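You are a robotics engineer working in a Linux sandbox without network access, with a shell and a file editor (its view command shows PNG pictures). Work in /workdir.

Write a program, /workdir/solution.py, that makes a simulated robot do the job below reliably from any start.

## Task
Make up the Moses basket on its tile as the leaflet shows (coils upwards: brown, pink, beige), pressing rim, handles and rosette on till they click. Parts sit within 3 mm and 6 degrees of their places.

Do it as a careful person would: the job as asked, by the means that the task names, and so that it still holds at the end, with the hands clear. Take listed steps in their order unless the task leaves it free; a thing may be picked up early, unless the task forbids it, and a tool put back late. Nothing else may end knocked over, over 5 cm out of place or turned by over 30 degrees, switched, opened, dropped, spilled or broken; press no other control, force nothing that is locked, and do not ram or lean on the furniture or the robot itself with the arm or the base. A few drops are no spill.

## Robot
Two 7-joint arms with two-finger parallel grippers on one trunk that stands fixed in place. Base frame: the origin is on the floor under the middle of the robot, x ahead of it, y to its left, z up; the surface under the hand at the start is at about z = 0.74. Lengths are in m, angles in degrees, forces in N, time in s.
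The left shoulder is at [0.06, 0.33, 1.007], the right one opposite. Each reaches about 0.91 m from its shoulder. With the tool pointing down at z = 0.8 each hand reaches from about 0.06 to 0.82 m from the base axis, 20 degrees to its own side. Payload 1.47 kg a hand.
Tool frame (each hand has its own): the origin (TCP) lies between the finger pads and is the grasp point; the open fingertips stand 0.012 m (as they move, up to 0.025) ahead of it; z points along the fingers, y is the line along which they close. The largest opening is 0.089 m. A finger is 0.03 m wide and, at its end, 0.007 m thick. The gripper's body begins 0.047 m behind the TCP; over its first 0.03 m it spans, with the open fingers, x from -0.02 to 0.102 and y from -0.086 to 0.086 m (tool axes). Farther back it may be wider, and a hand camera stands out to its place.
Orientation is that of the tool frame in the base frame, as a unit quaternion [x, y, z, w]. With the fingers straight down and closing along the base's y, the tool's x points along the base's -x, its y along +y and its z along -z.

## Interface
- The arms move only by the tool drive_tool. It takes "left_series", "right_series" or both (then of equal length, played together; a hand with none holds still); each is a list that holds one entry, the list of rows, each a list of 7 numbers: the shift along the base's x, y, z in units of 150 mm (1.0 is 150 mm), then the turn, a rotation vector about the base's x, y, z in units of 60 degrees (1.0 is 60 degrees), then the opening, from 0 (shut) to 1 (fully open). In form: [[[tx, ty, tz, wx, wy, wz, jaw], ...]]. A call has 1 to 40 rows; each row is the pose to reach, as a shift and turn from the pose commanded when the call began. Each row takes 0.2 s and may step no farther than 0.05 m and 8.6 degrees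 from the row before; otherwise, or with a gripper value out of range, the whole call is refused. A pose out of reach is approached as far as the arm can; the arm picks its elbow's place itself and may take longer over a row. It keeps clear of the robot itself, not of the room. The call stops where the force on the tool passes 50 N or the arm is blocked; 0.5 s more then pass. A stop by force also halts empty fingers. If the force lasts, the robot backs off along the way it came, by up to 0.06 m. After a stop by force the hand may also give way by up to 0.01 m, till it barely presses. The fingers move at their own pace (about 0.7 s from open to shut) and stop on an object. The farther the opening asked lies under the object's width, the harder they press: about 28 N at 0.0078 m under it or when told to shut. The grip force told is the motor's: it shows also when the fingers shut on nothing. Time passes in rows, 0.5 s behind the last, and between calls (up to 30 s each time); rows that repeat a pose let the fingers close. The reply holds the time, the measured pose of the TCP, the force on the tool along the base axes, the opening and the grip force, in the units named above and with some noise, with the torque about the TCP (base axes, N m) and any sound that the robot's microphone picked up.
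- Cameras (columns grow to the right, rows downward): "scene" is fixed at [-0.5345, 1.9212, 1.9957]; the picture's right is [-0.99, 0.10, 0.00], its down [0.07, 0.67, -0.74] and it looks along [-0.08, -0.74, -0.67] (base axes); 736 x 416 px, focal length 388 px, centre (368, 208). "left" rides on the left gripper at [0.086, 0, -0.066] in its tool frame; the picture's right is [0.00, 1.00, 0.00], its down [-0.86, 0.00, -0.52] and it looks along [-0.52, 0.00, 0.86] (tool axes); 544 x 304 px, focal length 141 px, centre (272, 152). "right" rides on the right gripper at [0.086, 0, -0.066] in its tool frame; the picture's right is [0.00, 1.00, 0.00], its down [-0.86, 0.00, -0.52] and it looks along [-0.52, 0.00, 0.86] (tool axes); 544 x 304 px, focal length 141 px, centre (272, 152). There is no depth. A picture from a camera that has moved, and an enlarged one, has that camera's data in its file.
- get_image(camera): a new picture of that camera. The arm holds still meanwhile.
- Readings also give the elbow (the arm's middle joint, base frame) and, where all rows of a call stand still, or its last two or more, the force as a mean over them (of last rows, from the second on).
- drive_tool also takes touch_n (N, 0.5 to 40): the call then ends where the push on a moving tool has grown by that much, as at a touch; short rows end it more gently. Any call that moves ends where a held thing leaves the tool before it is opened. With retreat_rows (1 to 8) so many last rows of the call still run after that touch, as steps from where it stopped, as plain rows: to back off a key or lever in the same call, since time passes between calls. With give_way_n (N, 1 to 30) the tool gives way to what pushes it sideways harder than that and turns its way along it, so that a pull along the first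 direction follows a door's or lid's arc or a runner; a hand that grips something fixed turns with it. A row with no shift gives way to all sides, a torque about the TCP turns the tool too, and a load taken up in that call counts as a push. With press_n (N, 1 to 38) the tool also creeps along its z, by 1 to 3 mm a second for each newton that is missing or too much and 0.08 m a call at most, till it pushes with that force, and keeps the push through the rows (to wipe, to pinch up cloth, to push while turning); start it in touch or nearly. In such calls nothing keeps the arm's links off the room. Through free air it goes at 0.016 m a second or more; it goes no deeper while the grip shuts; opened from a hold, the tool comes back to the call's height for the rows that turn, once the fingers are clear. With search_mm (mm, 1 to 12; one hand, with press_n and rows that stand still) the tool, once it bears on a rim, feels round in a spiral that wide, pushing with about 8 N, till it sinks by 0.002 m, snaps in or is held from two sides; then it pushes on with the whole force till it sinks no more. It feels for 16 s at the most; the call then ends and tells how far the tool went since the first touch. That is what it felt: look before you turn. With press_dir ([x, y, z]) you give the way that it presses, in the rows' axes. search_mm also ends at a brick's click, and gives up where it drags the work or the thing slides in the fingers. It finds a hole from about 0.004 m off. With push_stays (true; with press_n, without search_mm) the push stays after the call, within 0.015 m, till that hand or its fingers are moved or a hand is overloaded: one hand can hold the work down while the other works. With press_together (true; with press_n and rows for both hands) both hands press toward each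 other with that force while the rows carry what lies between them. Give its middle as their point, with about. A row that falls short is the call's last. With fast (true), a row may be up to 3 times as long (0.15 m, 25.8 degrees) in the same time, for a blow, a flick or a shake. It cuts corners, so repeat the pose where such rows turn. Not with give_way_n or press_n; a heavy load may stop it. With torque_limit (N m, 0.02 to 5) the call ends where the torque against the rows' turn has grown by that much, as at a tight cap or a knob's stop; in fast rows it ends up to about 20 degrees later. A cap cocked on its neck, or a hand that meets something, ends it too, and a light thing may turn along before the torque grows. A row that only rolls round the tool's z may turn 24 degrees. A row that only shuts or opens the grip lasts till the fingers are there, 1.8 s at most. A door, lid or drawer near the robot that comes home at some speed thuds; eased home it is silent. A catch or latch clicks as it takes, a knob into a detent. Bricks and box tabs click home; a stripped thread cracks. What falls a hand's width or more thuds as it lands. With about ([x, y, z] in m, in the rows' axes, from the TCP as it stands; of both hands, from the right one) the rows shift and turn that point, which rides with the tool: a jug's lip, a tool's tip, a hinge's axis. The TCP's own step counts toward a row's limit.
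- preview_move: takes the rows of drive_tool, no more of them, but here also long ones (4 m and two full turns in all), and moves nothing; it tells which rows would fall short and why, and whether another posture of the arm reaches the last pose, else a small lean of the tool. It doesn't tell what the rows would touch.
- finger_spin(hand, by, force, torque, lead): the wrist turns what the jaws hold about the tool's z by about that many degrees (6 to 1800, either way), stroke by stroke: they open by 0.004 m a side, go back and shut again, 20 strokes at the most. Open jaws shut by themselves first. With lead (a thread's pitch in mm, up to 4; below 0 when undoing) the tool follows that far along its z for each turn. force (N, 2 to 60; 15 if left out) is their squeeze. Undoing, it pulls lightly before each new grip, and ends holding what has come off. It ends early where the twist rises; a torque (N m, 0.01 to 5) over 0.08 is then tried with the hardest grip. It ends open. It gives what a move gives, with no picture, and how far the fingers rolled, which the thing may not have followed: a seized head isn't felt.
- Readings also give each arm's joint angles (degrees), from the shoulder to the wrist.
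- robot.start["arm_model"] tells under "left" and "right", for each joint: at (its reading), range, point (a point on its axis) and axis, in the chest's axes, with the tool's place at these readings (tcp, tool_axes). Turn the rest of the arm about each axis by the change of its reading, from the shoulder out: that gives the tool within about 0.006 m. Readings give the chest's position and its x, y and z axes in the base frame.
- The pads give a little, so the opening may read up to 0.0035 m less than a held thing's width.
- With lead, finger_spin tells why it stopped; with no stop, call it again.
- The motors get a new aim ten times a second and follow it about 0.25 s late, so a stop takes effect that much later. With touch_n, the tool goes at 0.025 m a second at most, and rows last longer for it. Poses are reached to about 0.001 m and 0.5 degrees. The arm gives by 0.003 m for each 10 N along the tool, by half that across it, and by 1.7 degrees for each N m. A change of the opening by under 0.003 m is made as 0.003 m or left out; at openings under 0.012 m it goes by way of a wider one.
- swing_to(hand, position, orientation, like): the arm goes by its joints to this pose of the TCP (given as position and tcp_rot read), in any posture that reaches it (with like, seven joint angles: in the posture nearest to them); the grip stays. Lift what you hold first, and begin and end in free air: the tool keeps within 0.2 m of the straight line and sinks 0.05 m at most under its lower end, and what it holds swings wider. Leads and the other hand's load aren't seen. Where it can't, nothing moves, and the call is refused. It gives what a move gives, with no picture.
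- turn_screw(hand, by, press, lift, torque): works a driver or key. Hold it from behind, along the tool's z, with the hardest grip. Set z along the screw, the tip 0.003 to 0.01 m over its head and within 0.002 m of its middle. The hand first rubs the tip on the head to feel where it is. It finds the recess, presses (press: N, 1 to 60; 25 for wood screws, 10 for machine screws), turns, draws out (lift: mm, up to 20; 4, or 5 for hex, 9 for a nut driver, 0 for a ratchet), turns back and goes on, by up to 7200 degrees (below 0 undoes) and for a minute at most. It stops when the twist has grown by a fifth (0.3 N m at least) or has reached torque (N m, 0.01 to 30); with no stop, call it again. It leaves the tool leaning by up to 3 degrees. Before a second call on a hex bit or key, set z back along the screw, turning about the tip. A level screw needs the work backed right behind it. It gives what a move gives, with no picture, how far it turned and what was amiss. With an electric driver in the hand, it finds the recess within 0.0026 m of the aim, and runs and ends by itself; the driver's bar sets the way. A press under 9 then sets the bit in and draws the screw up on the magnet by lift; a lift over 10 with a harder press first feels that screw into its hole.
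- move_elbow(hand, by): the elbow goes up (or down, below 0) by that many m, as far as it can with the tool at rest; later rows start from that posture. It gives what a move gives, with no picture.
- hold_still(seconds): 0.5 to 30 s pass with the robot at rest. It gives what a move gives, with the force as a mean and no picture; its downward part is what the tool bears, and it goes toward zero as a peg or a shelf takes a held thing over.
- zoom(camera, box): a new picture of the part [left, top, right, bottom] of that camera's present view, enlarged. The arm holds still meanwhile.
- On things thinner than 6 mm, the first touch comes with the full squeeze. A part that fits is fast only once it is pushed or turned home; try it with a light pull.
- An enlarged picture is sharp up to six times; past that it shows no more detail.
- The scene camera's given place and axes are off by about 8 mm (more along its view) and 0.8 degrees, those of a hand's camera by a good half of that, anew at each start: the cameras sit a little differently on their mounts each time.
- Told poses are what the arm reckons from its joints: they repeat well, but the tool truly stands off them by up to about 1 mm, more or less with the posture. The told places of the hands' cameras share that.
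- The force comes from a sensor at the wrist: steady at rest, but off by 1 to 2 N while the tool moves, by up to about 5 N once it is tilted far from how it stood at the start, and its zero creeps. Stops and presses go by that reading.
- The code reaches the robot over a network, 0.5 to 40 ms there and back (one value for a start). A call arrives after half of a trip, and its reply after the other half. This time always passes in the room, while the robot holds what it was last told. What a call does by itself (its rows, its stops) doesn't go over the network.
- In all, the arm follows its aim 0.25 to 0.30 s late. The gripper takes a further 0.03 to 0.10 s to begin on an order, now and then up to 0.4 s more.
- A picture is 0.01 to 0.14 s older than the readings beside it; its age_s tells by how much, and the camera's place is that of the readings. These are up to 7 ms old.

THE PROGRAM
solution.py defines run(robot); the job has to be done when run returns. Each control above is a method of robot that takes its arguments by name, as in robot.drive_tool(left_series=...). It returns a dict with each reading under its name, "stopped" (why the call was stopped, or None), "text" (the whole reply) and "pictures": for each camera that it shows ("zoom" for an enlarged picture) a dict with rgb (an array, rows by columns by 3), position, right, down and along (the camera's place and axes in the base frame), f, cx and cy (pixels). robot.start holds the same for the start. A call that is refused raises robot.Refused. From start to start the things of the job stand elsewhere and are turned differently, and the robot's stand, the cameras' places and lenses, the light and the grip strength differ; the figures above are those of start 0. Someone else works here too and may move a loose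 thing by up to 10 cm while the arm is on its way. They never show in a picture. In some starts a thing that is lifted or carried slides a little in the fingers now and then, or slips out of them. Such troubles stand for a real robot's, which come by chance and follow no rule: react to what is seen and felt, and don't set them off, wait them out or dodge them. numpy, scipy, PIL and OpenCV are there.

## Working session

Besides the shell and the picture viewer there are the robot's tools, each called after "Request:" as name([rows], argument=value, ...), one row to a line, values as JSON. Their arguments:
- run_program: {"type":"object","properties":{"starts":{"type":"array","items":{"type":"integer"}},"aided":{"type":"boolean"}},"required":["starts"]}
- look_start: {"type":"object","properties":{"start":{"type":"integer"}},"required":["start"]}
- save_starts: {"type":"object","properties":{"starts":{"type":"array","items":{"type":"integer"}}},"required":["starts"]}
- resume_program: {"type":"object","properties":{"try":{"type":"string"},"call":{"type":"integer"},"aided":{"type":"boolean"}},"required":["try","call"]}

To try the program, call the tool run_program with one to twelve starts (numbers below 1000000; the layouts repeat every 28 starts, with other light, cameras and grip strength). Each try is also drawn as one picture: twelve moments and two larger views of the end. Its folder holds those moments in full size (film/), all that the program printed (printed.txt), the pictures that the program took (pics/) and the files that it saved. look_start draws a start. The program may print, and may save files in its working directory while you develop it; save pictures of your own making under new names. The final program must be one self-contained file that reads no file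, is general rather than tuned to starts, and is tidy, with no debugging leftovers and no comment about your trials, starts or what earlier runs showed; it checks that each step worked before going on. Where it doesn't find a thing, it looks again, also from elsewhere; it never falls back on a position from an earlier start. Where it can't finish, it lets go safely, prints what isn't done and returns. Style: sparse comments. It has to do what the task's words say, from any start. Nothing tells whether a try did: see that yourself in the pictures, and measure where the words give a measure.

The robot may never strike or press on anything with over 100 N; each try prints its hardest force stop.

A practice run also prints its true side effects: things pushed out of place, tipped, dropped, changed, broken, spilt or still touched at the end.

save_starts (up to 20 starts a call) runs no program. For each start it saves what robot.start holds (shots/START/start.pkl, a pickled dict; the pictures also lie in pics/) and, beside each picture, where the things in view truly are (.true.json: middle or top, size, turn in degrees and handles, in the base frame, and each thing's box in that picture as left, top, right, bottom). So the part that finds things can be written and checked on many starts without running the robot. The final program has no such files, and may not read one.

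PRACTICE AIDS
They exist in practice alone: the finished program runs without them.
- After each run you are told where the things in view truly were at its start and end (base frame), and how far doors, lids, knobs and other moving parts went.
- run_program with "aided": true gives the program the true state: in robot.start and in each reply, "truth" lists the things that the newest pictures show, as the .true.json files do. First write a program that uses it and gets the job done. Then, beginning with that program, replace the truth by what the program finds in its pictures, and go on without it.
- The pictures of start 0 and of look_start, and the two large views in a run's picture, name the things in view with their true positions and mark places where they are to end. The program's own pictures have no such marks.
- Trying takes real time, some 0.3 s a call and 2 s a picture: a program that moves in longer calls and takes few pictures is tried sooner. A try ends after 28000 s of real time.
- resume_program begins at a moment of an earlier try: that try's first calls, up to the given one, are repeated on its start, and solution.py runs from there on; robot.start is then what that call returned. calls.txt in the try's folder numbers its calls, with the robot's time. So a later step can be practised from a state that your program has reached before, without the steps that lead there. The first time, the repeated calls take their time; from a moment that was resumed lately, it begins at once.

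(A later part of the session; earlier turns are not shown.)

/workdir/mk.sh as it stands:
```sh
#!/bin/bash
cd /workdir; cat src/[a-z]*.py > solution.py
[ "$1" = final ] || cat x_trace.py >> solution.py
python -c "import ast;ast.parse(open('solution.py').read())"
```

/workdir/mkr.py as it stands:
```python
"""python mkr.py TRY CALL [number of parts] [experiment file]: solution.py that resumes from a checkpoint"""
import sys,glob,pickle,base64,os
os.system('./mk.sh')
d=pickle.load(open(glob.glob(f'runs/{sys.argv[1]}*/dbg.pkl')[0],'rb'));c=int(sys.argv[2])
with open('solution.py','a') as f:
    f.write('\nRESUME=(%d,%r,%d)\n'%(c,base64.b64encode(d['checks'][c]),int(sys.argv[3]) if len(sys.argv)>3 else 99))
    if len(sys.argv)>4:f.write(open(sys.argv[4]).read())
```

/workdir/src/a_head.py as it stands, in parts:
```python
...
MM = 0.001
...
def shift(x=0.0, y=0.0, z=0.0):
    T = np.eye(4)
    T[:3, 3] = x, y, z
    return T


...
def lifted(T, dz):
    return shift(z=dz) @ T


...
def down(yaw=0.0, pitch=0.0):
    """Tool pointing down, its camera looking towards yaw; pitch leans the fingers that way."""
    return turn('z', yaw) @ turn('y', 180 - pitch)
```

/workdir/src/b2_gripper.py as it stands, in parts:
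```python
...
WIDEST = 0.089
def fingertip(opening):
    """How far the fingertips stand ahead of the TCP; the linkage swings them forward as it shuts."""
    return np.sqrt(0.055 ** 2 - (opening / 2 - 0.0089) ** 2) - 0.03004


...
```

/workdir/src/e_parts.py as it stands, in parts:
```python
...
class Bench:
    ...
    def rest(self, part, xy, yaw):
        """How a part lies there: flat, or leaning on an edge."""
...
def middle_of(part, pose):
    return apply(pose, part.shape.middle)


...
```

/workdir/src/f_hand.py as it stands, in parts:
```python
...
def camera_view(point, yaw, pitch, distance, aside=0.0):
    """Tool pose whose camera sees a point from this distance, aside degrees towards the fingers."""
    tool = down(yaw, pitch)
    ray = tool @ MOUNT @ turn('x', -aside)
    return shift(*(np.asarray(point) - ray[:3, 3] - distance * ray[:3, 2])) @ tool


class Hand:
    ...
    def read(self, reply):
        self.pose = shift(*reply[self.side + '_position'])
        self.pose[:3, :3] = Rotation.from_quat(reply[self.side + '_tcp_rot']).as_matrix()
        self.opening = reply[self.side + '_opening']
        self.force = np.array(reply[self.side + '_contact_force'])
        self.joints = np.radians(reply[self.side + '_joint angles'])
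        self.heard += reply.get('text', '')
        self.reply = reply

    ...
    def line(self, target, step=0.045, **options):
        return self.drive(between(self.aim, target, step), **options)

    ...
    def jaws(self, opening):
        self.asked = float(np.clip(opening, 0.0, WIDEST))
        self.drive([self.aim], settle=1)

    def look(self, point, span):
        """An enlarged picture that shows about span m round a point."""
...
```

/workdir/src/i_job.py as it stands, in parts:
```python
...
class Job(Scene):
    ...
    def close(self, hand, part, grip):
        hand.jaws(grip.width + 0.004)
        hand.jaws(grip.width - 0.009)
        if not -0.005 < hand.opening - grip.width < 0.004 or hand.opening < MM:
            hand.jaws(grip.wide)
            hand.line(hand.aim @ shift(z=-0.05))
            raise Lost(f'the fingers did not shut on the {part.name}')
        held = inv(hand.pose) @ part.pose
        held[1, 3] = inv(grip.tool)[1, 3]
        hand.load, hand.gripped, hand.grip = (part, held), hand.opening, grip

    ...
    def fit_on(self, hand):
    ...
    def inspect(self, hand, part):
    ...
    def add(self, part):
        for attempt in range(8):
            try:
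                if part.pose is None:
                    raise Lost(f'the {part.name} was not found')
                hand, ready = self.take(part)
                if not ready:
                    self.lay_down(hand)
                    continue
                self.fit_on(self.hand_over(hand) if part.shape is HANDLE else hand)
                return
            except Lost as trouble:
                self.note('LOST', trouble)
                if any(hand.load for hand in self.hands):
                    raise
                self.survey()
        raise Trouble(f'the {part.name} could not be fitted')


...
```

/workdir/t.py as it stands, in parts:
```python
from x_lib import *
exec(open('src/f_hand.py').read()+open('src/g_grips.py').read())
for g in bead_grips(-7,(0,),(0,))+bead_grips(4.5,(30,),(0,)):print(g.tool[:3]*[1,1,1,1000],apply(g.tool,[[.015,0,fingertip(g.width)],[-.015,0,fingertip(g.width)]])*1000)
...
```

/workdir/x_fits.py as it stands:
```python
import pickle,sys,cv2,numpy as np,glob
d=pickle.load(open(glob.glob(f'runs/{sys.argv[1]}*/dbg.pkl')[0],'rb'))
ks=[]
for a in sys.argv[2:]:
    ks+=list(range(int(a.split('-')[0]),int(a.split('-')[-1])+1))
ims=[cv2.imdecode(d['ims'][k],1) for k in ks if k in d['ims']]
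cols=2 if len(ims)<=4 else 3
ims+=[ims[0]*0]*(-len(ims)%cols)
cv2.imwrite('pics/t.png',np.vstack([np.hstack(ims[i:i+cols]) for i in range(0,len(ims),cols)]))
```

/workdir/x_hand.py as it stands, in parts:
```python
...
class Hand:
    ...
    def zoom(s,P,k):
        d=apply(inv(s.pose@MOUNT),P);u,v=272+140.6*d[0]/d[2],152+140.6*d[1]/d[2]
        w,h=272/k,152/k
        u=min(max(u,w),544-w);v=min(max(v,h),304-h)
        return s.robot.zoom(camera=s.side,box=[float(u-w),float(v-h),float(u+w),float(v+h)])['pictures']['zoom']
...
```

```bash
cd /workdir && cat > x_pics.py <<'E'
import sys,glob,cv2,numpy as np
fs=sorted(glob.glob(f'runs/{sys.argv[1]}*/pics/*zoom.png'))
if len(sys.argv)>2: fs=[f for f in fs if any(int(a.split('-')[0])<=int(f.split('/')[-1].split('_')[0])<=int(a.split('-')[-1]) for a in sys.argv[2:])]
ims=[cv2.putText(cv2.imread(f),f.split('/')[-1],(4,16),0,.5,(255,255,255)) for f in fs];cols=2 if len(ims)<=4 else 3
ims+=[ims[0]*0]*(-len(ims)%cols)
cv2.imwrite('pics/t.png',np.vstack([np.hstack(ims[i:i+cols]) for i in range(0,len(ims),cols)]))
E
python x_pics.py 015
```

```text
(no output)
```

View /workdir/pics/t.png

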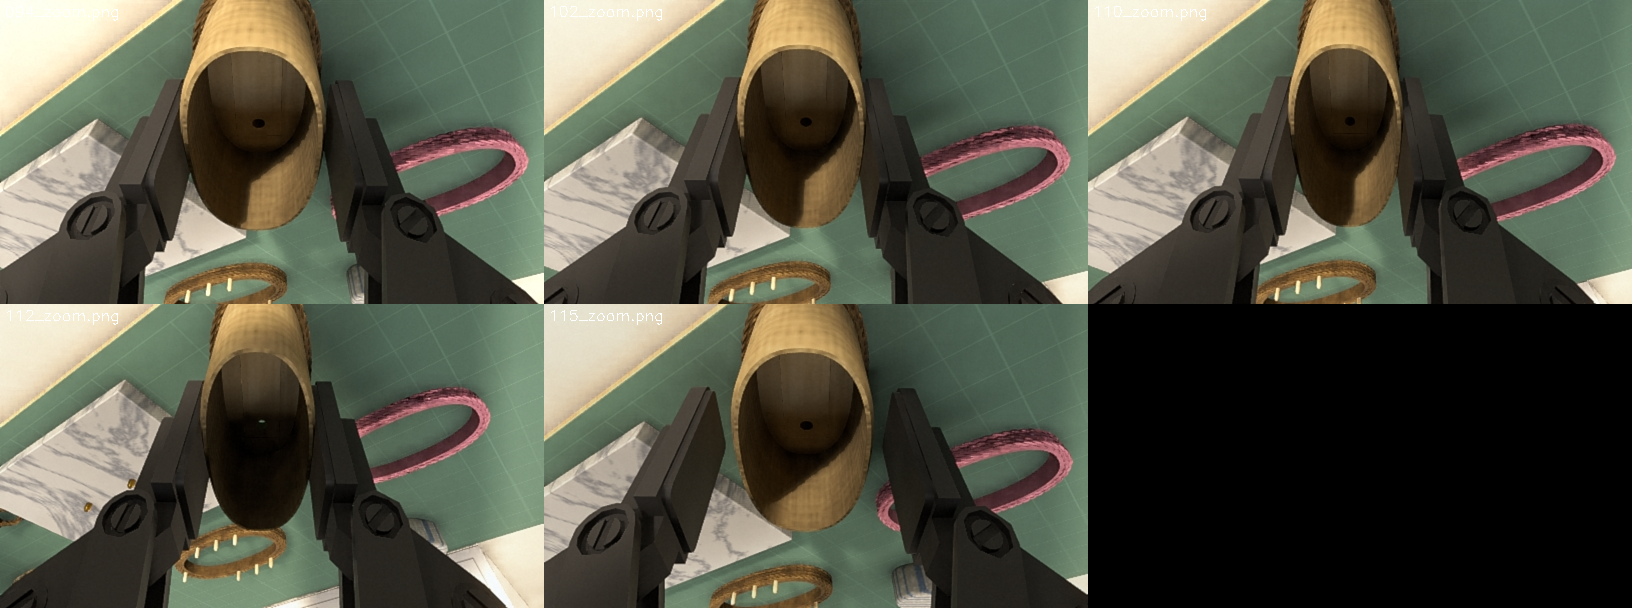

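```bash
cd /workdir && python - <<'E'
s=open('src/f_hand.py').read()
s=s.replace("        self.force = np.array","        self.squeeze = reply[self.side + '_grasp_force']\n        self.force = np.array")
open('src/f_hand.py','w').write(s)
s=open('src/i_job.py').read()
s=s.replace('''        hand.jaws(grip.width + 0.004)
        hand.jaws(grip.width - 0.009)
        if not -0.005 < hand.opening - grip.width < 0.004 or hand.opening < MM:
''','''        hand.jaws(grip.width + 0.001)
        while hand.squeeze < 1.5 and hand.asked > max(grip.width - 0.007, 0):
            hand.jaws(hand.asked - 0.003)
        if hand.squeeze < 1.5 or hand.opening > grip.width + 0.004 or hand.opening < MM:
''')
s=s.replace("for attempt in range(8)","for attempt in range(3)")
open('src/i_job.py','w').write(s)
E
./mk.sh
```

```text
(no output)
```

Request:
run_program(starts=[17])

```text
start 17: the program ran to its end; ended at 647 s after 404 calls; force stops 1, the hardest at 50 N; side effects: none; picture: runs/016_start17/film.png
truly, at the start (base frame, m): hessian lining middle [0.52, 0.118, 0.768], turned 144.0 degrees; brown twine coil middle [0.451, -0.331, 0.75], turned -169.0 degrees; pink twine coil middle [0.625, 0.145, 0.753], turned -90.0 degrees; beige twine coil middle [0.62, -0.205, 0.753], turned -90.0 degrees; oval mattress middle [0.724, 0.092, 0.758], turned -127.0 degrees; tiny pillow middle [0.668, 0.334, 0.754], turned -179.0 degrees; gingham quilt middle [0.726, -0.236, 0.753], turned -5.0 degrees; gingham hood middle [0.707, -0.352, 0.765], turned -61.0 degrees; pinned rim middle [0.67, -0.03, 0.756], turned -90.0 degrees; twine handle middle [0.386, 0.013, 0.743], turned -36.0 degrees; twine handle middle [0.527, -0.129, 0.752], turned 140.0 degrees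; small marble tile middle [0.55, -0.03, 0.756], turned -90.0 degrees; green project board middle [0.635, -0.03, 0.747], turned -90.0 degrees
truly, at the end (base frame, m): hessian lining middle [0.555, -0.029, 0.786], turned -90.0 degrees; brown twine coil middle [0.547, -0.028, 0.786], turned 90.0 degrees; pink twine coil middle [0.556, -0.029, 0.787], turned 90.0 degrees; beige twine coil middle [0.566, -0.029, 0.788], turned 90.0 degrees; oval mattress middle [0.55, -0.03, 0.784], turned 90.0 degrees; tiny pillow middle [0.564, -0.005, 0.782], turned 91.0 degrees; gingham quilt middle [0.564, -0.036, 0.785], turned -90.0 degrees; gingham hood middle [0.542, 0.058, 0.762], turned 33.0 degrees; pinned rim middle [0.481, 0.008, 0.763], turned -134.0 degrees; twine handle middle [0.386, 0.013, 0.743], turned -36.0 degrees; twine handle middle [0.582, -0.029, 0.773], turned 87.0 degrees
Not done: second handle, rosette - there is no way to grip the first handle
```

```bash
cd /workdir && sed -n '/== add lining/,/== add pink/p' runs/016_start17/log.txt | cut -c1-220
```

```text
== add lining #64
  take lining #64
   plan lining (519.8 119.4 748.8 y144.0 t0.0) ('right', 'pitch', 0.0, 'width 44.0', True)
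     #65 118.8s drive l 5  [550.1 -30.9 970.7] F [0.  0.1 0.1] op 88.7/0  
     #67 126.9s drive r 22  [519.8 119.5 879.4] F [-0.1  0.  -0.2] op 88.7/0  
   fit002 refine (520.3 119.7 748.9 y143.3 t0.4) d [ 0.27 -0.01  0.02] [-0.41  0.09 -0.72] q 0.87
   plan lining (520.3 119.7 748.9 y143.3 t0.4) ('right', 'pitch', 0.0, 'width 44.0', True)
     #69 128.6s drive r 4  [520.2 119.1 823.1] F [-0.1  0.   0.1] op 59.8/0  
   fit003 refine (519.6 119.6 749.3 y143.3 t0.7) d [0.46 0.47 0.42] [0.01 0.47 0.05] q 0.91
   fit004 refine (519.9 119.8 749.4 y143.6 t1.0) d [-0.14 -0.29  0.11] [-0.37  0.03  0.24] q 0.82
     #71 129.6s drive r 1  [519.  119.3 818.3] F [-0.1  0.1 -0.2] op 59.8/0  
     #72 132.5s drive r 12 {'touch_n': 5} [518.8 118.9 790.7] F [-0.3  0.1 -0.1] op 59.8/0  
     #73 133.7s drive r 2  [518.8 119.9 790.9] F [-0.1  0.1 -0.1] op 44.9/0  
     #74 134.7s drive r 2  [518.8 120.  791.1] F [-0.2  0.2  0.5] op 42.8/2  
     #75 136.4s drive r 6  [519.5 119.1 820.8] F [-0.2  0.1 -0.5] op 42.8/2  
  fit_on right #75
     #76 141.5s drive r 22  [540.8  15.4 822.6] F [-0.2  0.2 -0.2] op 42.8/2  
     #77 144.5s drive r 12  [550.1 -29.9 823.7] F [-0.1  0.4 -0.3] op 42.8/1  
     #78 145.6s drive r 3  [550.  -29.8 814.1] F [ 0.   0.2 -0.2] op 42.8/2  
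   fit005 follow_tile (550.1 -29.1 758.8 y-89.9 t0.0) d [ 0.   -0.19 -0.  ] [-0.    0.    0.17] q 1.00
   fit006 gauge (551.3 -29.0 771.8 y-89.7 t1.3) d [ 0.34  0.61 -0.97] [ 0.62 -1.16  0.24] q 0.69
   held off by [-1.09 -0.26  1.33] [ 0.48  0.97 -0.29]
     #81 147.3s drive r 5  [549.8 -30.  809.5] F [-0.2  0.1 -0.1] op 42.8/2  
     #82 149.7s drive r 13 {'touch_n': 4} [550.5 -29.9 805.6] F [-0.3  0.2  0. ] op 42.8/2 STOP stopped in row 9 (right hand): the force on the tool changed by as much as was asked; the commanded pose now lies on the row
     #83 150.7s hold_ r 0  [549.5 -29.9 805.5] F [-0.2  0.1  0.1] op 42.8/1  
  NOTE short 3.9802368087219486
     #84 151.8s drive r 2  [549.5 -29.9 805.5] F [-0.2  0.2 -0.1] op 51.7/0  
     #85 153.8s drive r 7  [550.2 -30.5 850.1] F [-0.2  0.2 -0.3] op 51.7/0  
     #86 155.2s drive r 2  [550.2 -30.5 850.1] F [-0.2  0.1 -0.3] op 88.4/0  
   fit007 follow_tile (550.3 -29.3 758.8 y-90.0 t0.0) d [0.19 0.22 0.  ] [-0.    0.   -0.11] q 1.00
   fit008 inspect (550.4 -30.4 758.5 y-90.2 t0.1) d [ 1.08  0.12 -0.29] [-0.14 -0.03 -0.2 ] q 0.91
  NOTE seated lining [ 1.08  0.12 -0.29] [-0.14 -0.03 -0.2 ] 0.9111969111969112
== add brown coil #88
  take brown coil #88
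   plan brown coil (452.0 -330.7 746.1 y13.1 t7.5) ('right', 'pitch', 0.0, 'width 53.6', True)
     #89 159.5s drive r 18  [ 448.5 -330.6  859. ] F [ 0.   0.2 -0.2] op 88.4/0  
   fit009 refine (451.9 -329.9 746.3 y11.4 t6.6) d [0.14 1.05 0.21] [-0.05 -0.64  0.36] q 0.98
   plan brown coil (451.9 -329.9 746.3 y11.4 t6.6) ('right', 'pitch', 0.0, 'width 53.6', True)
     #91 161.3s drive r 5  [ 446.9 -330.6  788.1] F [ 0.1  0.  -0.1] op 65.6/0  
   fit010 refine (451.8 -329.7 746.7 y11.4 t6.7) d [0.07 0.15 0.46] [-0.2   0.01 -0.03] q 0.98
   fit011 refine (451.9 -329.8 746.7 y11.4 t6.7) d [ 0.05 -0.08 -0.03] [ 0.15 -0.09  0.01] q 0.99
     #93 162.3s drive r 1  [ 446.8 -330.8  782.6] F [ 0.   0.1 -0.2] op 65.6/0  
     #94 164.3s drive r 7 {'touch_n': 5} [ 448.2 -330.1  770.2] F [ 0.   0.2 -0.3] op 65.6/0  
     #95 165.5s drive r 2  [ 448.2 -330.1  770.2] F [ 0.   0.2 -0.2] op 54.4/0  
     #96 166.4s drive r 2  [ 448.2 -330.1  770.2] F [-0.1  0.2 -0.2] op 53.7/5  
     #97 168.2s drive r 6  [ 448.5 -330.4  799.9] F [ 0.1  0.1 -0.4] op 53.7/5  
  fit_on right #97
     #98 172.4s drive r 18  [550.1 -29.2 838.4] F [-0.1 -0.2 -0.1] op 53.7/5  
     #99 173.6s drive r 3  [549.7 -30.  828.3] F [-0.2  0.1  0. ] op 53.7/5  
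   fit012 follow_tile (550.4 -29.7 758.8 y-89.9 t0.0) d [ 0.36  0.06 -0.  ] [-0.    0.    0.11] q 0.94
   fit013 gauge (550.5 -30.2 805.3 y-90.3 t0.5) d [-0.37  0.07  0.11] [ 0.25 -0.42 -0.26] q 0.90
   held off by [ 0.43 -0.    0.2 ] [0.18 0.46 0.65]
     #102 175.3s drive r 5  [550.8 -30.  824. ] F [-0.1  0.2  0. ] op 53.7/4  
     #103 178.7s drive r 40 {'touch_n': 4} [551.2 -29.5 813.5] F [-0.3  0.  -0.2] op 53.7/5 STOP stopped in row 14 (right hand): the force on the tool changed by as much as was asked; the commanded pose now lies on the r
     #104 179.7s hold_ r 0  [551.3 -29.4 813.7] F [-0.5  0.1 -0.1] op 53.7/5  
  NOTE short 26.000292863936348
     #105 180.8s drive r 2  [551.2 -30.7 813.7] F [-0.1  0.1  0. ] op 61.2/0  
     #106 182.8s drive r 7  [550.6 -30.5 858.7] F [-0.1  0.2 -0.2] op 61.2/0  
     #107 184.2s drive r 2  [550.6 -30.5 858.7] F [-0.1  0.1 -0.2] op 88.7/0  
   fit014 follow_tile (550.3 -29.7 758.8 y-90.0 t0.0) d [-0.02 -0.1  -0.  ] [-0.    0.   -0.09] q 0.99
   fit015 inspect (551.5 -29.7 764.0 y-89.6 t0.2) d [-1.09  1.06 -0.01] [-0.07 -0.02  0.57] q 0.93
  NOTE seated brown coil [-1.09  1.06 -0.01] [-0.07 -0.02  0.57] 0.9289617486338798
== add pink coil #109
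```

```bash
cd /workdir && python x_fits.py 016 6 8 12 13 14 15; cp pics/t.png pics/t1.png; sed -n '/== add pink/,$p' runs/016_start17/log.txt | grep -E '==|NOTE|held|STOP|NO ROUTE|REFUS|plan' | cut -c1-200; echo; awk '/== add/{print} /drive . 2 /{printf "%s ", $NF=="" ? $(NF-1) : $NF}' runs/016_start17/log.txt | cut -c1-260
```

```text
== add pink coil #109
   plan pink coil (625.2 145.3 748.8 y90.0 t0.0) ('left', 'pitch', 0.0, 'width 55.4', True)
   plan pink coil (625.2 146.2 749.4 y89.9 t0.1) ('left', 'pitch', 0.0, 'width 55.4', True)
  NOTE LOST the pink coil has moved
   plan pink coil (679.1 183.9 748.8 y88.0 t0.0) ('left', 'pitch', 0.0, 'width 55.4', True)
   plan pink coil (680.0 184.5 749.6 y87.8 t0.4) ('left', 'pitch', 0.0, 'width 55.4', True)
   held off by [-0.62  0.19 -0.41] [ 0.    0.17 -0.3 ]
     #165 280.6s drive l 32 {'touch_n': 4} [551.  -30.3 796.5] F [ 0.1 -0.2  0.2] op 55.1/6 STOP stopped in row 30 (left hand): the force on the tool changed by as much as was asked; the commanded pos
  NOTE short 1.6368105617527995
  NOTE seated pink coil [-0.93  1.11  0.15] [ 0.07  0.07 -0.14] 0.8798076923076923
== add beige coil #171
   plan beige coil (621.0 -204.7 748.8 y90.0 t0.0) ('right', 'pitch', 0.0, 'width 57.1', True)
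   plan beige coil (620.5 -203.7 749.7 y90.2 t0.4) ('right', 'pitch', 0.0, 'width 57.1', True)
   held off by [-1.07  0.02  0.56] [-0.08  0.08  0.08]
     #189 319.1s drive r 24 {'touch_n': 4} [550.2 -31.5 805.3] F [-0.3  0.   0. ] op 57.1/6 STOP stopped in row 22 (right hand): the force on the tool changed by as much as was asked; the commanded po
  NOTE short 1.8657305182425699
  NOTE seated beige coil [-1.3   0.66  0.35] [-0.    0.84 -0.33] 0.8262548262548263
== add rim #195
   plan rim (671.5 -30.4 748.8 y90.0 t0.0) ('right', 'pitch', 0.0, 'width 59.3', True)
   plan rim (670.8 -28.4 749.1 y-90.0 t0.5) ('right', 'pitch', 0.0, 'width 59.3', True)
   plan rim (670.6 -29.6 748.9 y-90.3 t0.5) ('right', 'pitch', 0.0, 'width 59.3', True)
   held off by [ 1.01 -0.02  1.73] [ 0.07  0.32 -0.31]
     #214 355.3s drive r 16 {'touch_n': 4} [551.1 -29.  816.5] F [-0.6  0.   0.6] op 59.2/7 STOP stopped in row 12 (right hand): the force on the tool changed by as much as was asked; the commanded po
  NOTE short 4.041553768958539
  NOTE short -10.958446231041474
  NOTE short -32.75844623104152
  NOTE short -32.858446231041505
  NOTE seated rim [-0.4   1.32  0.07] [ 0.02  0.04 -1.95] 0.4311377245508982
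== add mattress #224
   plan mattress (724.8 93.5 748.8 y53.0 t0.0) ('left', 'pitch', 0.0, 'width 36.0', True)
   plan mattress (724.6 93.2 749.2 y52.9 t0.1) ('left', 'pitch', 0.0, 'width 36.0', True)
   held off by [ 0.43  0.24 -0.17] [ 0.06 -0.61 -0.49]
     #241 401.6s drive l 12 {'touch_n': 3} [551.5 -29.9 829.7] F [0.2 0.  0.2] op 35.7/3 STOP stopped in row 11 (left hand): the force on the tool changed by as much as was asked; the commanded pose n
  NOTE seated mattress [-0.82  1.09  0.01] [-0.   -0.01 -0.24] 1.0
== add quilt #246
   plan quilt (725.7 -236.5 748.8 y-4.0 t0.0) ('right', 'pitch', 0.0, 'width 32.8', True)
   plan quilt (727.5 -235.2 749.6 y-5.5 t0.6) ('right', 'pitch', 0.0, 'width 32.8', True)
   held off by [ 0.06 -0.05  0.16] [-0.17  0.23 -0.71]
  NOTE seated quilt [-1.63 -0.64  0.09] [ 0.   -0.06  0.89] 0.5620915032679739
== add pillow #268
   plan pillow (667.7 335.1 748.8 y2.0 t0.0) ('left', 'pitch', 0.0, 'width 24.6', True)
   plan pillow (668.8 335.3 749.5 y2.6 t0.0) ('left', 'pitch', 0.0, 'width 24.6', True)
   held off by [ 0.98 -0.02 -0.2 ] [-0.   -2.58  0.26]
     #285 463.3s drive l 8 {'touch_n': 3} [551.7  -2.5 825.4] F [0.3 0.1 0.8] op 24.5/7 STOP stopped in row 8 (left hand): the force on the tool changed by as much as was asked; the commanded pose now
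  NOTE seated pillow [0.61 1.52 0.01] [-0.01  0.   -1.13] 0.30177514792899407
== add hood #290
   plan hood (712.7 -361.7 748.8 y-62.0 t4.0) ('right', 'pitch', 0.0, 'width 54.9', True)
   plan hood (713.2 -361.5 749.2 y-60.9 t4.9) ('right', 'pitch', 12, 'width 54.9', False)
   held off by [ 2.01 -0.13  0.41] [-0.21 -0.72  1.17]
   plan hood (711.3 -340.0 748.8 y0.0 t4.0) ('right', 'pitch', 0.0, 'width 54.9', True)
   plan hood (709.6 -339.1 749.9 y1.3 t4.9) ('right', 'pitch', 0.0, 'width 54.9', True)
   held off by [0.27 0.11 1.08] [-0.23  0.   -1.05]
     #321 517.6s drive r 13 {'touch_n': 4} [553.1   0.  816.8] F [-0.3  0.  -0.2] op 52.4/0 STOP stopped in row 11 (right hand): the held thing left the tool; the commanded pose is now the measured on
  NOTE short -3.643107517684818
  NOTE seated hood [-0.1   0.91 -0.01] [ 0.   -0.    1.11] 0.22043010752688172
== add first handle #327
   plan first handle (517.8 -139.7 753.8 y141.0 t97.0) ('left', 'pitch', 0, 'width 28.2', True)
   plan first handle (518.1 -139.2 754.3 y139.4 t97.1) ('left', 'pitch', 0, 'width 28.2', True)
   held off by [-0.01  0.49  0.82] [ 1.1  -0.61 -0.07]
   held off by [0.1  0.8  0.93] [ 1.71 -0.75  0.15]
   held off by [0.36 0.04 0.15] [-0.01  0.13 -0.18]
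  NOTE short -1.5069084646226472
  NOTE short -6.506908464622652
  NOTE short -22.506908464622665
     #364 593.8s drive r 8 {'press_n': 36} [582.5 -28.5 792.3] F [ 0.4 -0.2  1.1] op 3.7/26 STOP stopped in row 5 (right hand): the force on the tool passed its limit at 50 N (the readings are from af
  NOTE short -37.70690846462266
  NOTE LOST the tile has moved
   plan first handle (578.0 -29.3 795.6 y-91.9 t0.1) None

== add lining #64
44.9/0 42.8/2 51.7/0 88.4/0 == add brown coil #88
54.4/0 53.7/5 61.2/0 88.7/0 == add pink coil #109
56.1/0 55.1/6 63.2/0 88.7/0 == add beige coil #171
58.1/0 57.1/6 64.9/0 88.7/0 == add rim #195
59.8/0 57.5/2 67.7/0 88.4/0 == add mattress #224
37.1/0 35.7/3 43.9/0 88.4/0 == add quilt #246
33.7/0 32.3/4 40.8/0 88.4/0 == add pillow #268
25.8/0 24.5/8 32.3/0 89.8/0 == add hood #290
55.8/0 54.7/6 62.6/0 55.8/1 54.7/6 62.6/0 88.4/0 == add first handle #327
29.6/0 28.6/18 4.1/26 40.5/0 N'] N'] 
```

View /workdir/pics/t1.png

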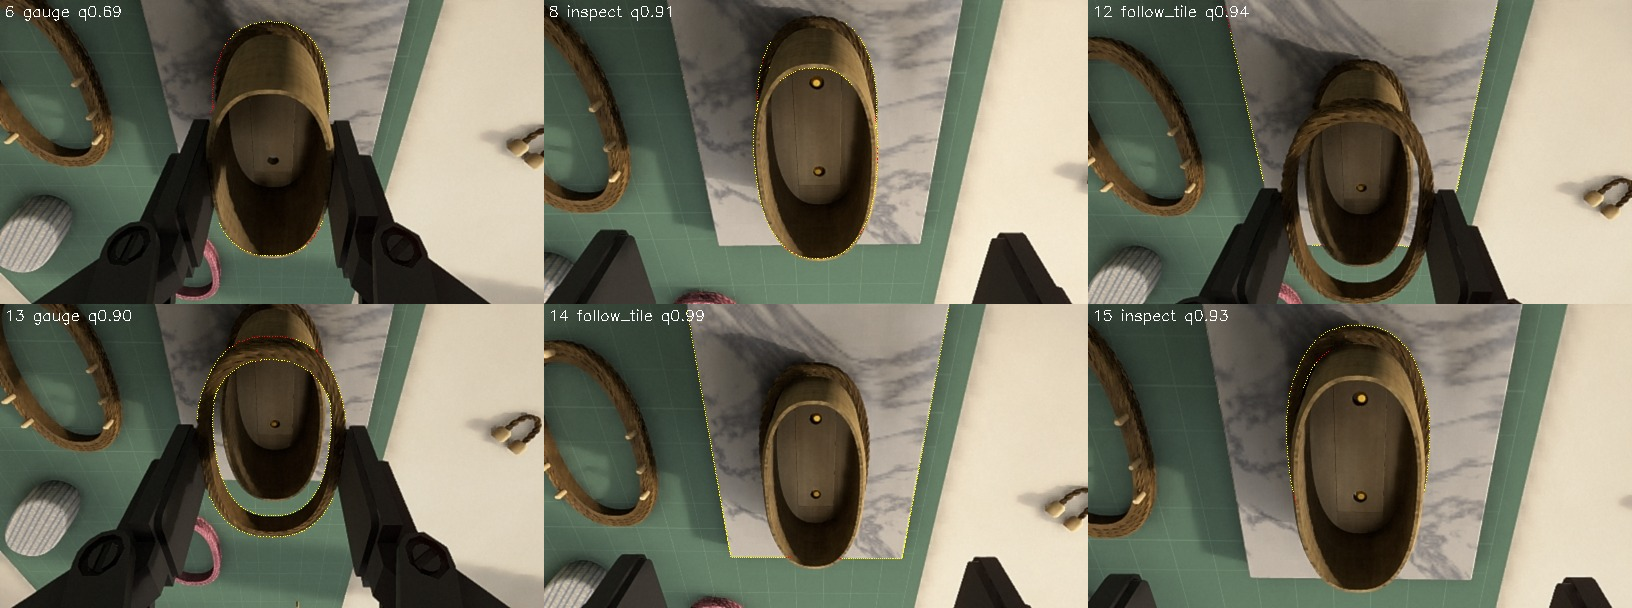

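```bash
cd /workdir && sed -n '/== add rim/,/== add matt/p' runs/016_start17/log.txt | cut -c1-260 | tail -28; cat > /tmp/exp.py <<'E'
def experiment(j,hand):
    part=hand.load[0]
    for w in (54,51,48,57):
        hand.jaws(w*MM);hand.look(middle_of(part,hand.pose@hand.load[1]),.12)
    part.click=False
    j.fit_on(hand)
    hand.jaws(.045)
    T=part.pose@shift(z=.0132+fingertip(.045))@down(180);log('seat z',T[2,3]*1000)
    hand.line(lifted(T,.008))
    for f in (3,6,10,15,20,25,30,35):
        hand.line(lifted(hand.aim,-.015),.0005,touch_n=f if f==3 else 5,settle=0);hand.rest()
        if 'click' in hand.heard:break
    hand.line(lifted(T,.04));hand.jaws(WIDEST);j.inspect(hand,part)
E
grep -n 'fit_on' runs/016_start17/log.txt
```

```text
     #205 343.1s drive r 8 {'touch_n': 5} [670.7 -29.9 771.8] F [-0.4  0.1  0.1] op 70.7/0  
     #206 344.3s drive r 2  [670.7 -29.9 771.9] F [-0.3  0.   0.1] op 59.8/0  
     #207 345.3s drive r 2  [670.7 -29.9 772. ] F [-0.2  0.1  0.4] op 57.5/2  
     #208 347.0s drive r 6  [670.6 -30.2 801.4] F [-0.4  0.1 -0.3] op 57.5/1  
  fit_on right #208
     #209 349.4s drive r 8  [549.9 -30.5 837.4] F [-0.3  0.2 -0.1] op 59.2/6  
     #210 350.6s drive r 3  [549.8 -30.7 827.7] F [-0.4  0.   0.1] op 59.2/7  
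   fit036 follow_tile (550.1 -29.0 758.8 y-90.0 t0.0) d [-0.67 -0.1  -0.  ] [-0.    0.    0.01] q 0.97
   fit037 gauge (550.4 -31.2 804.0 y-90.1 t0.3) d [ 0.96  0.05 -1.29] [ 0.16 -0.29  0.37] q 0.76
   held off by [ 1.01 -0.02  1.73] [ 0.07  0.32 -0.31]
     #213 352.3s drive r 5  [550.8 -29.1 824.2] F [-0.4  0.1 -0.1] op 59.2/6  
     #214 355.3s drive r 16 {'touch_n': 4} [551.1 -29.  816.5] F [-0.6  0.   0.6] op 59.2/7 STOP stopped in row 12 (right hand): the force on the tool changed by as much as was asked; the commanded pose now lies on the row's line, as far along as the tool got 
     #215 356.3s hold_ r 0  [551.1 -29.  816.5] F [-0.5  0.1  0.5] op 59.2/6  
  NOTE short 4.041553768958539
     #216 358.4s drive r 8 {'press_n': 12} [550.8 -28.7 801.5] F [-0.9  0.   4.7] op 59.2/5  
  NOTE short -10.958446231041474
     #217 360.6s drive r 8 {'press_n': 24} [551.4 -28.3 779.7] F [-10.2  -5.7  25. ] op 58.8/18  
  NOTE short -32.75844623104152
     #218 362.8s drive r 8 {'press_n': 36} [551.6 -28.3 779.6] F [-15.1  -8.6  35.2] op 58.8/18  
  NOTE short -32.858446231041505
     #219 367.1s drive r 19  [550.7 -28.8 793.3] F [-0.5  0.3 -0.2] op 58.5/27  
     #220 368.3s drive r 2  [550.7 -28.8 793.3] F [-0.5  0.3 -0.2] op 67.7/0  
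     #221 370.3s drive r 7  [550.8 -29.  838.5] F [-0.2  0.3 -0.1] op 67.7/0  
     #222 371.4s drive r 2  [550.8 -29.  838.5] F [-0.4  0.2 -0.1] op 88.4/0  
   fit038 follow_tile (550.6 -28.9 758.8 y-90.0 t0.0) d [-0.11  0.46  0.  ] [-0.    0.   -0.06] q 0.98
   fit039 inspect (552.1 -29.6 788.4 y-92.2 t0.1) d [-0.4   1.32  0.07] [ 0.02  0.04 -1.95] q 0.43
  NOTE seated rim [-0.4   1.32  0.07] [ 0.02  0.04 -1.95] 0.4311377245508982
== add mattress #224
52:  fit_on right #75
83:  fit_on right #97
138:  fit_on left #158
170:  fit_on right #182
206:  fit_on right #208
244:  fit_on left #235
273:  fit_on right #257
302:  fit_on left #279
351:  fit_on right #315
398:  fit_on right #354
```

```bash
cd /workdir && cat > /tmp/exp.py <<'E'
def experiment(j,hand):
    part=hand.load[0]
    part.click=False
    j.fit_on(hand)
    hand.jaws(.045)
    T=part.pose@shift(z=.0132+fingertip(.045))@down(180);log('seat z',T[2,3]*1000)
    hand.line(lifted(T,.008))
    for f in (3,8,14,20,26,32,38):
        hand.line(lifted(T,-.018),.0007,touch_n=f,settle=0);hand.rest()
        if 'click' in hand.heard:break
    hand.line(lifted(T,.04));hand.jaws(WIDEST);j.inspect(hand,part)
    for yaw,p in((180,-30),(90,-30),(270,-30)):
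        j.go(hand,camera_view(part.pose[:3,3],yaw,-p,.16,0));hand.look(part.pose[:3,3],.09)
E
python mkr.py 016 208 0 /tmp/exp.py
```

```text
(no output)
```

Request:
resume_program(try="016_start17", call=208)

```text
start 17: the program ran to its end; ended at 404 s after 31 calls; force stops 0; side effects: none; picture: runs/017_start17/film.png
truly, at the start (base frame, m): hessian lining middle [0.52, 0.118, 0.768], turned 144.0 degrees; brown twine coil middle [0.451, -0.331, 0.75], turned -169.0 degrees; pink twine coil middle [0.625, 0.145, 0.753], turned -90.0 degrees; beige twine coil middle [0.62, -0.205, 0.753], turned -90.0 degrees; oval mattress middle [0.724, 0.092, 0.758], turned -127.0 degrees; tiny pillow middle [0.668, 0.334, 0.754], turned -179.0 degrees; gingham quilt middle [0.726, -0.236, 0.753], turned -5.0 degrees; gingham hood middle [0.707, -0.352, 0.765], turned -61.0 degrees; pinned rim middle [0.67, -0.03, 0.756], turned -90.0 degrees; twine handle middle [0.386, 0.013, 0.743], turned -36.0 degrees; twine handle middle [0.527, -0.129, 0.752], turned 140.0 degrees; small marble tile middle [0.55, -0.03, 0.756], turned -90.0 degrees; green project board middle [0.635, -0.03, 0.747], turned -90.0 degrees
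truly, at the end (base frame, m): hessian lining middle [0.517, -0.033, 0.778], turned -90.0 degrees; brown twine coil middle [0.517, -0.033, 0.768], turned 90.0 degrees; pink twine coil middle [0.517, -0.033, 0.777], turned 90.0 degrees; beige twine coil middle [0.517, -0.033, 0.786], turned 90.0 degrees; oval mattress middle [0.724, 0.092, 0.758], turned -127.0 degrees; tiny pillow middle [0.668, 0.334, 0.754], turned -179.0 degrees; gingham quilt middle [0.726, -0.236, 0.753], turned -5.0 degrees; gingham hood middle [0.707, -0.352, 0.765], turned -61.0 degrees; pinned rim middle [0.517, -0.033, 0.798], turned -89.0 degrees; twine handle middle [0.386, 0.013, 0.743], turned -36.0 degrees; twine handle middle [0.527, -0.129, 0.752], turned 140.0 degrees; ribbon rosette middle [0.626, 0.334, 0.755], turned -77.0 degrees; small marble tile middle [0.517, -0.034, 0.756], turned -90.0 degrees; green project board middle [0.635, -0.03, 0.747], turned -90.0 degrees; moses leaflet middle [0.907, -0.067, 0.873], turned -89.0 degrees
~~~~~~~~~~~~~~~~~~~~~~^^^^^^^^^^^^^^^
  File "solution.py", line 1528, in _resume
    if 'experiment' in globals():return experiment(j,arg)
                                        ~~~~~~~~~~^^^^^^^
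  File "solution.py", line 1575, in experiment
    hand.line(lifted(T,.04));hand.jaws(WIDEST);j.inspect(hand,part)
                                               ~~~~~~~~~^^^^^^^^^^^
  File "solution.py", line 1430, in inspect
    self.follow_tile(hand)
    ~~~~~~~~~~~~~~~~^^^^^^
  File "solution.py", line 1385, in follow_tile
    raise Lost('the tile has moved')
<run_path>.Lost: the tile has moved
```

```bash
cd /workdir && cut -c1-200 runs/017_start17/log.txt | head -42; python x_pics.py 017
```

```text
  fit_on right #208
     #209 349.6s drive r 8  [550.4 -30.7 837.6] F [-0.3  0.2 -0.1] op 59.2/6  
     #210 350.7s drive r 3  [550.1 -30.8 827.8] F [-0.2  0.1  0. ] op 59.2/6  
   fit001 follow_tile (550.3 -28.6 758.8 y-90.0 t0.0) d [-1.09  0.06  0.  ] [-0.    0.   -0.03] q 0.96
   fit002 gauge (550.9 -31.0 804.4 y-89.7 t0.2) d [ 0.94  0.06 -1.31] [ 0.16 -0.31  0.39] q 0.77
   held off by [ 0.99 -0.03  1.74] [ 0.07  0.34 -0.33]
     #213 352.5s drive r 5  [550.8 -28.6 824.4] F [-0.4  0.  -0.1] op 59.2/6  
     #214 355.2s drive r 16 {'touch_n': 4} [550.8 -29.1 816.5] F [-0.6 -0.3  0.7] op 59.2/6 STOP stopped in row 11 (right hand): the force on the tool changed by as much as was asked; the commanded po
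     #215 356.2s hold_ r 0  [550.8 -29.1 816.6] F [-0.7  0.   0.5] op 59.2/6  
  NOTE short 4.121780935814501
     #216 357.4s drive r 2  [550.8 -29.2 816.6] F [-0.3  0.   0. ] op 67.3/0  
     #217 359.4s drive r 7  [550.3 -28.1 861.7] F [-0.4  0.1  0. ] op 67.3/0  
     #218 360.5s drive r 2  [550.3 -28.1 861.7] F [-0.3  0.1 -0.1] op 88.7/0  
   fit003 follow_tile (550.3 -29.6 758.8 y-90.0 t0.0) d [1.02 0.01 0.  ] [-0.    0.    0.04] q 0.98
   fit004 inspect (550.5 -29.2 788.3 y-88.0 t0.0) d [-1.51  0.03 -0.05] [ 0.17 -0.02  2.14] q 0.48
  NOTE seated rim [-1.51  0.03 -0.05] [ 0.17 -0.02  2.14] 0.47706422018348627
     #221 362.1s drive r 2  [550.3 -28.1 861.7] F [-0.4  0.   0. ] op 44.9/0  
seat z 824.7348994297123
     #222 363.2s drive r 3  [550.5 -28.8 832.4] F [-0.3  0.2  0.2] op 44.9/0  
     #223 365.7s drive r 38 {'touch_n': 3} [550.9 -28.7 829.1] F [-0.3  0.1  0.7] op 44.9/0 STOP stopped in row 10 (right hand): the force on the tool changed by as much as was asked; the commanded po
     #224 366.7s hold_ r 0  [550.8 -28.8 829.2] F [-0.3  0.1  0.5] op 44.9/0  
     #225 369.0s drive r 32 {'touch_n': 8} [550.7 -28.6 829.1] F [-0.7  0.1  1.3] op 44.9/0 STOP stopped in row 9 (right hand): the force on the tool changed by as much as was asked; the commanded pos
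     #226 370.0s hold_ r 0  [549.9 -28.6 829.3] F [0.1 0.1 0.5] op 44.9/0  
     #227 373.4s drive r 32 {'touch_n': 14} [550.8 -28.4 829.1] F [-0.3  0.   1.9] op 44.9/0 STOP stopped in row 14 (right hand): the force on the tool changed by as much as was asked; the commanded p
     #228 374.4s hold_ r 0  [550.7 -28.4 829.1] F [-0.4  0.1  1.8] op 44.9/0  
     #229 378.9s drive r 32 {'touch_n': 20} [550.8 -28.  829.1] F [-0.9 -1.2  3.2] op 45.2/0 STOP stopped in row 20 (right hand): the force on the tool changed by as much as was asked; the commanded p
     #230 379.9s hold_ r 0  [550.5 -28.  829.1] F [ 0.5 -1.2  2.6] op 45.2/1  
     #231 385.9s drive r 32 {'touch_n': 26} [551.8 -28.1 829.1] F [-2.8 -1.5  4.8] op 44.9/1 STOP stopped in row 27 (right hand): the force on the tool changed by as much as was asked; the commanded p
     #232 386.9s hold_ r 0  [551.8 -28.1 829.2] F [-2.7 -1.4  4.6] op 44.5/1  
     #233 394.1s drive r 33 {'touch_n': 32} [562.3 -26.8 819.2] F [10.3  1.9 14.9] op 49.3/8  ['heard: snap']
     #234 395.1s hold_ r 0  [562.1 -26.8 819.3] F [10.1  1.9 14.5] op 49.3/8  
     #235 400.6s drive r 25 {'touch_n': 38} [543.6 -31.1 795.1] F [5.2 0.9 3.8] op 50.0/3  
     #236 401.7s hold_ r 0  [543.  -31.2 795.1] F [4.5 0.7 3.6] op 49.6/3  
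     #237 403.0s drive r 4  [539.7 -31.3 849.8] F [-0.1  0.2  0. ] op 45.2/0  
     #238 404.4s drive r 2  [539.7 -31.3 849.8] F [-0.2  0.2  0.1] op 88.4/0  
   fit005 follow_tile (554.0 -29.7 758.8 y-91.5 t0.0) d [0.05 3.69 0.  ] [ 0.    0.   -1.51] q 0.10
Traceback (most recent call last):
  File "solution.py", line 1559, in run
    try:(_resume if 'RESUME' in globals() else _run)(_Robot(robot))
        ~~~~~~~~~~~~~~~~~~~~~~~~~~~~~~~~~~~~~~~~~~~~^^^^^^^^^^^^^^^
  File "solution.py", line 1528, in _resume
    if 'experiment' in globals():return experiment(j,arg)
```

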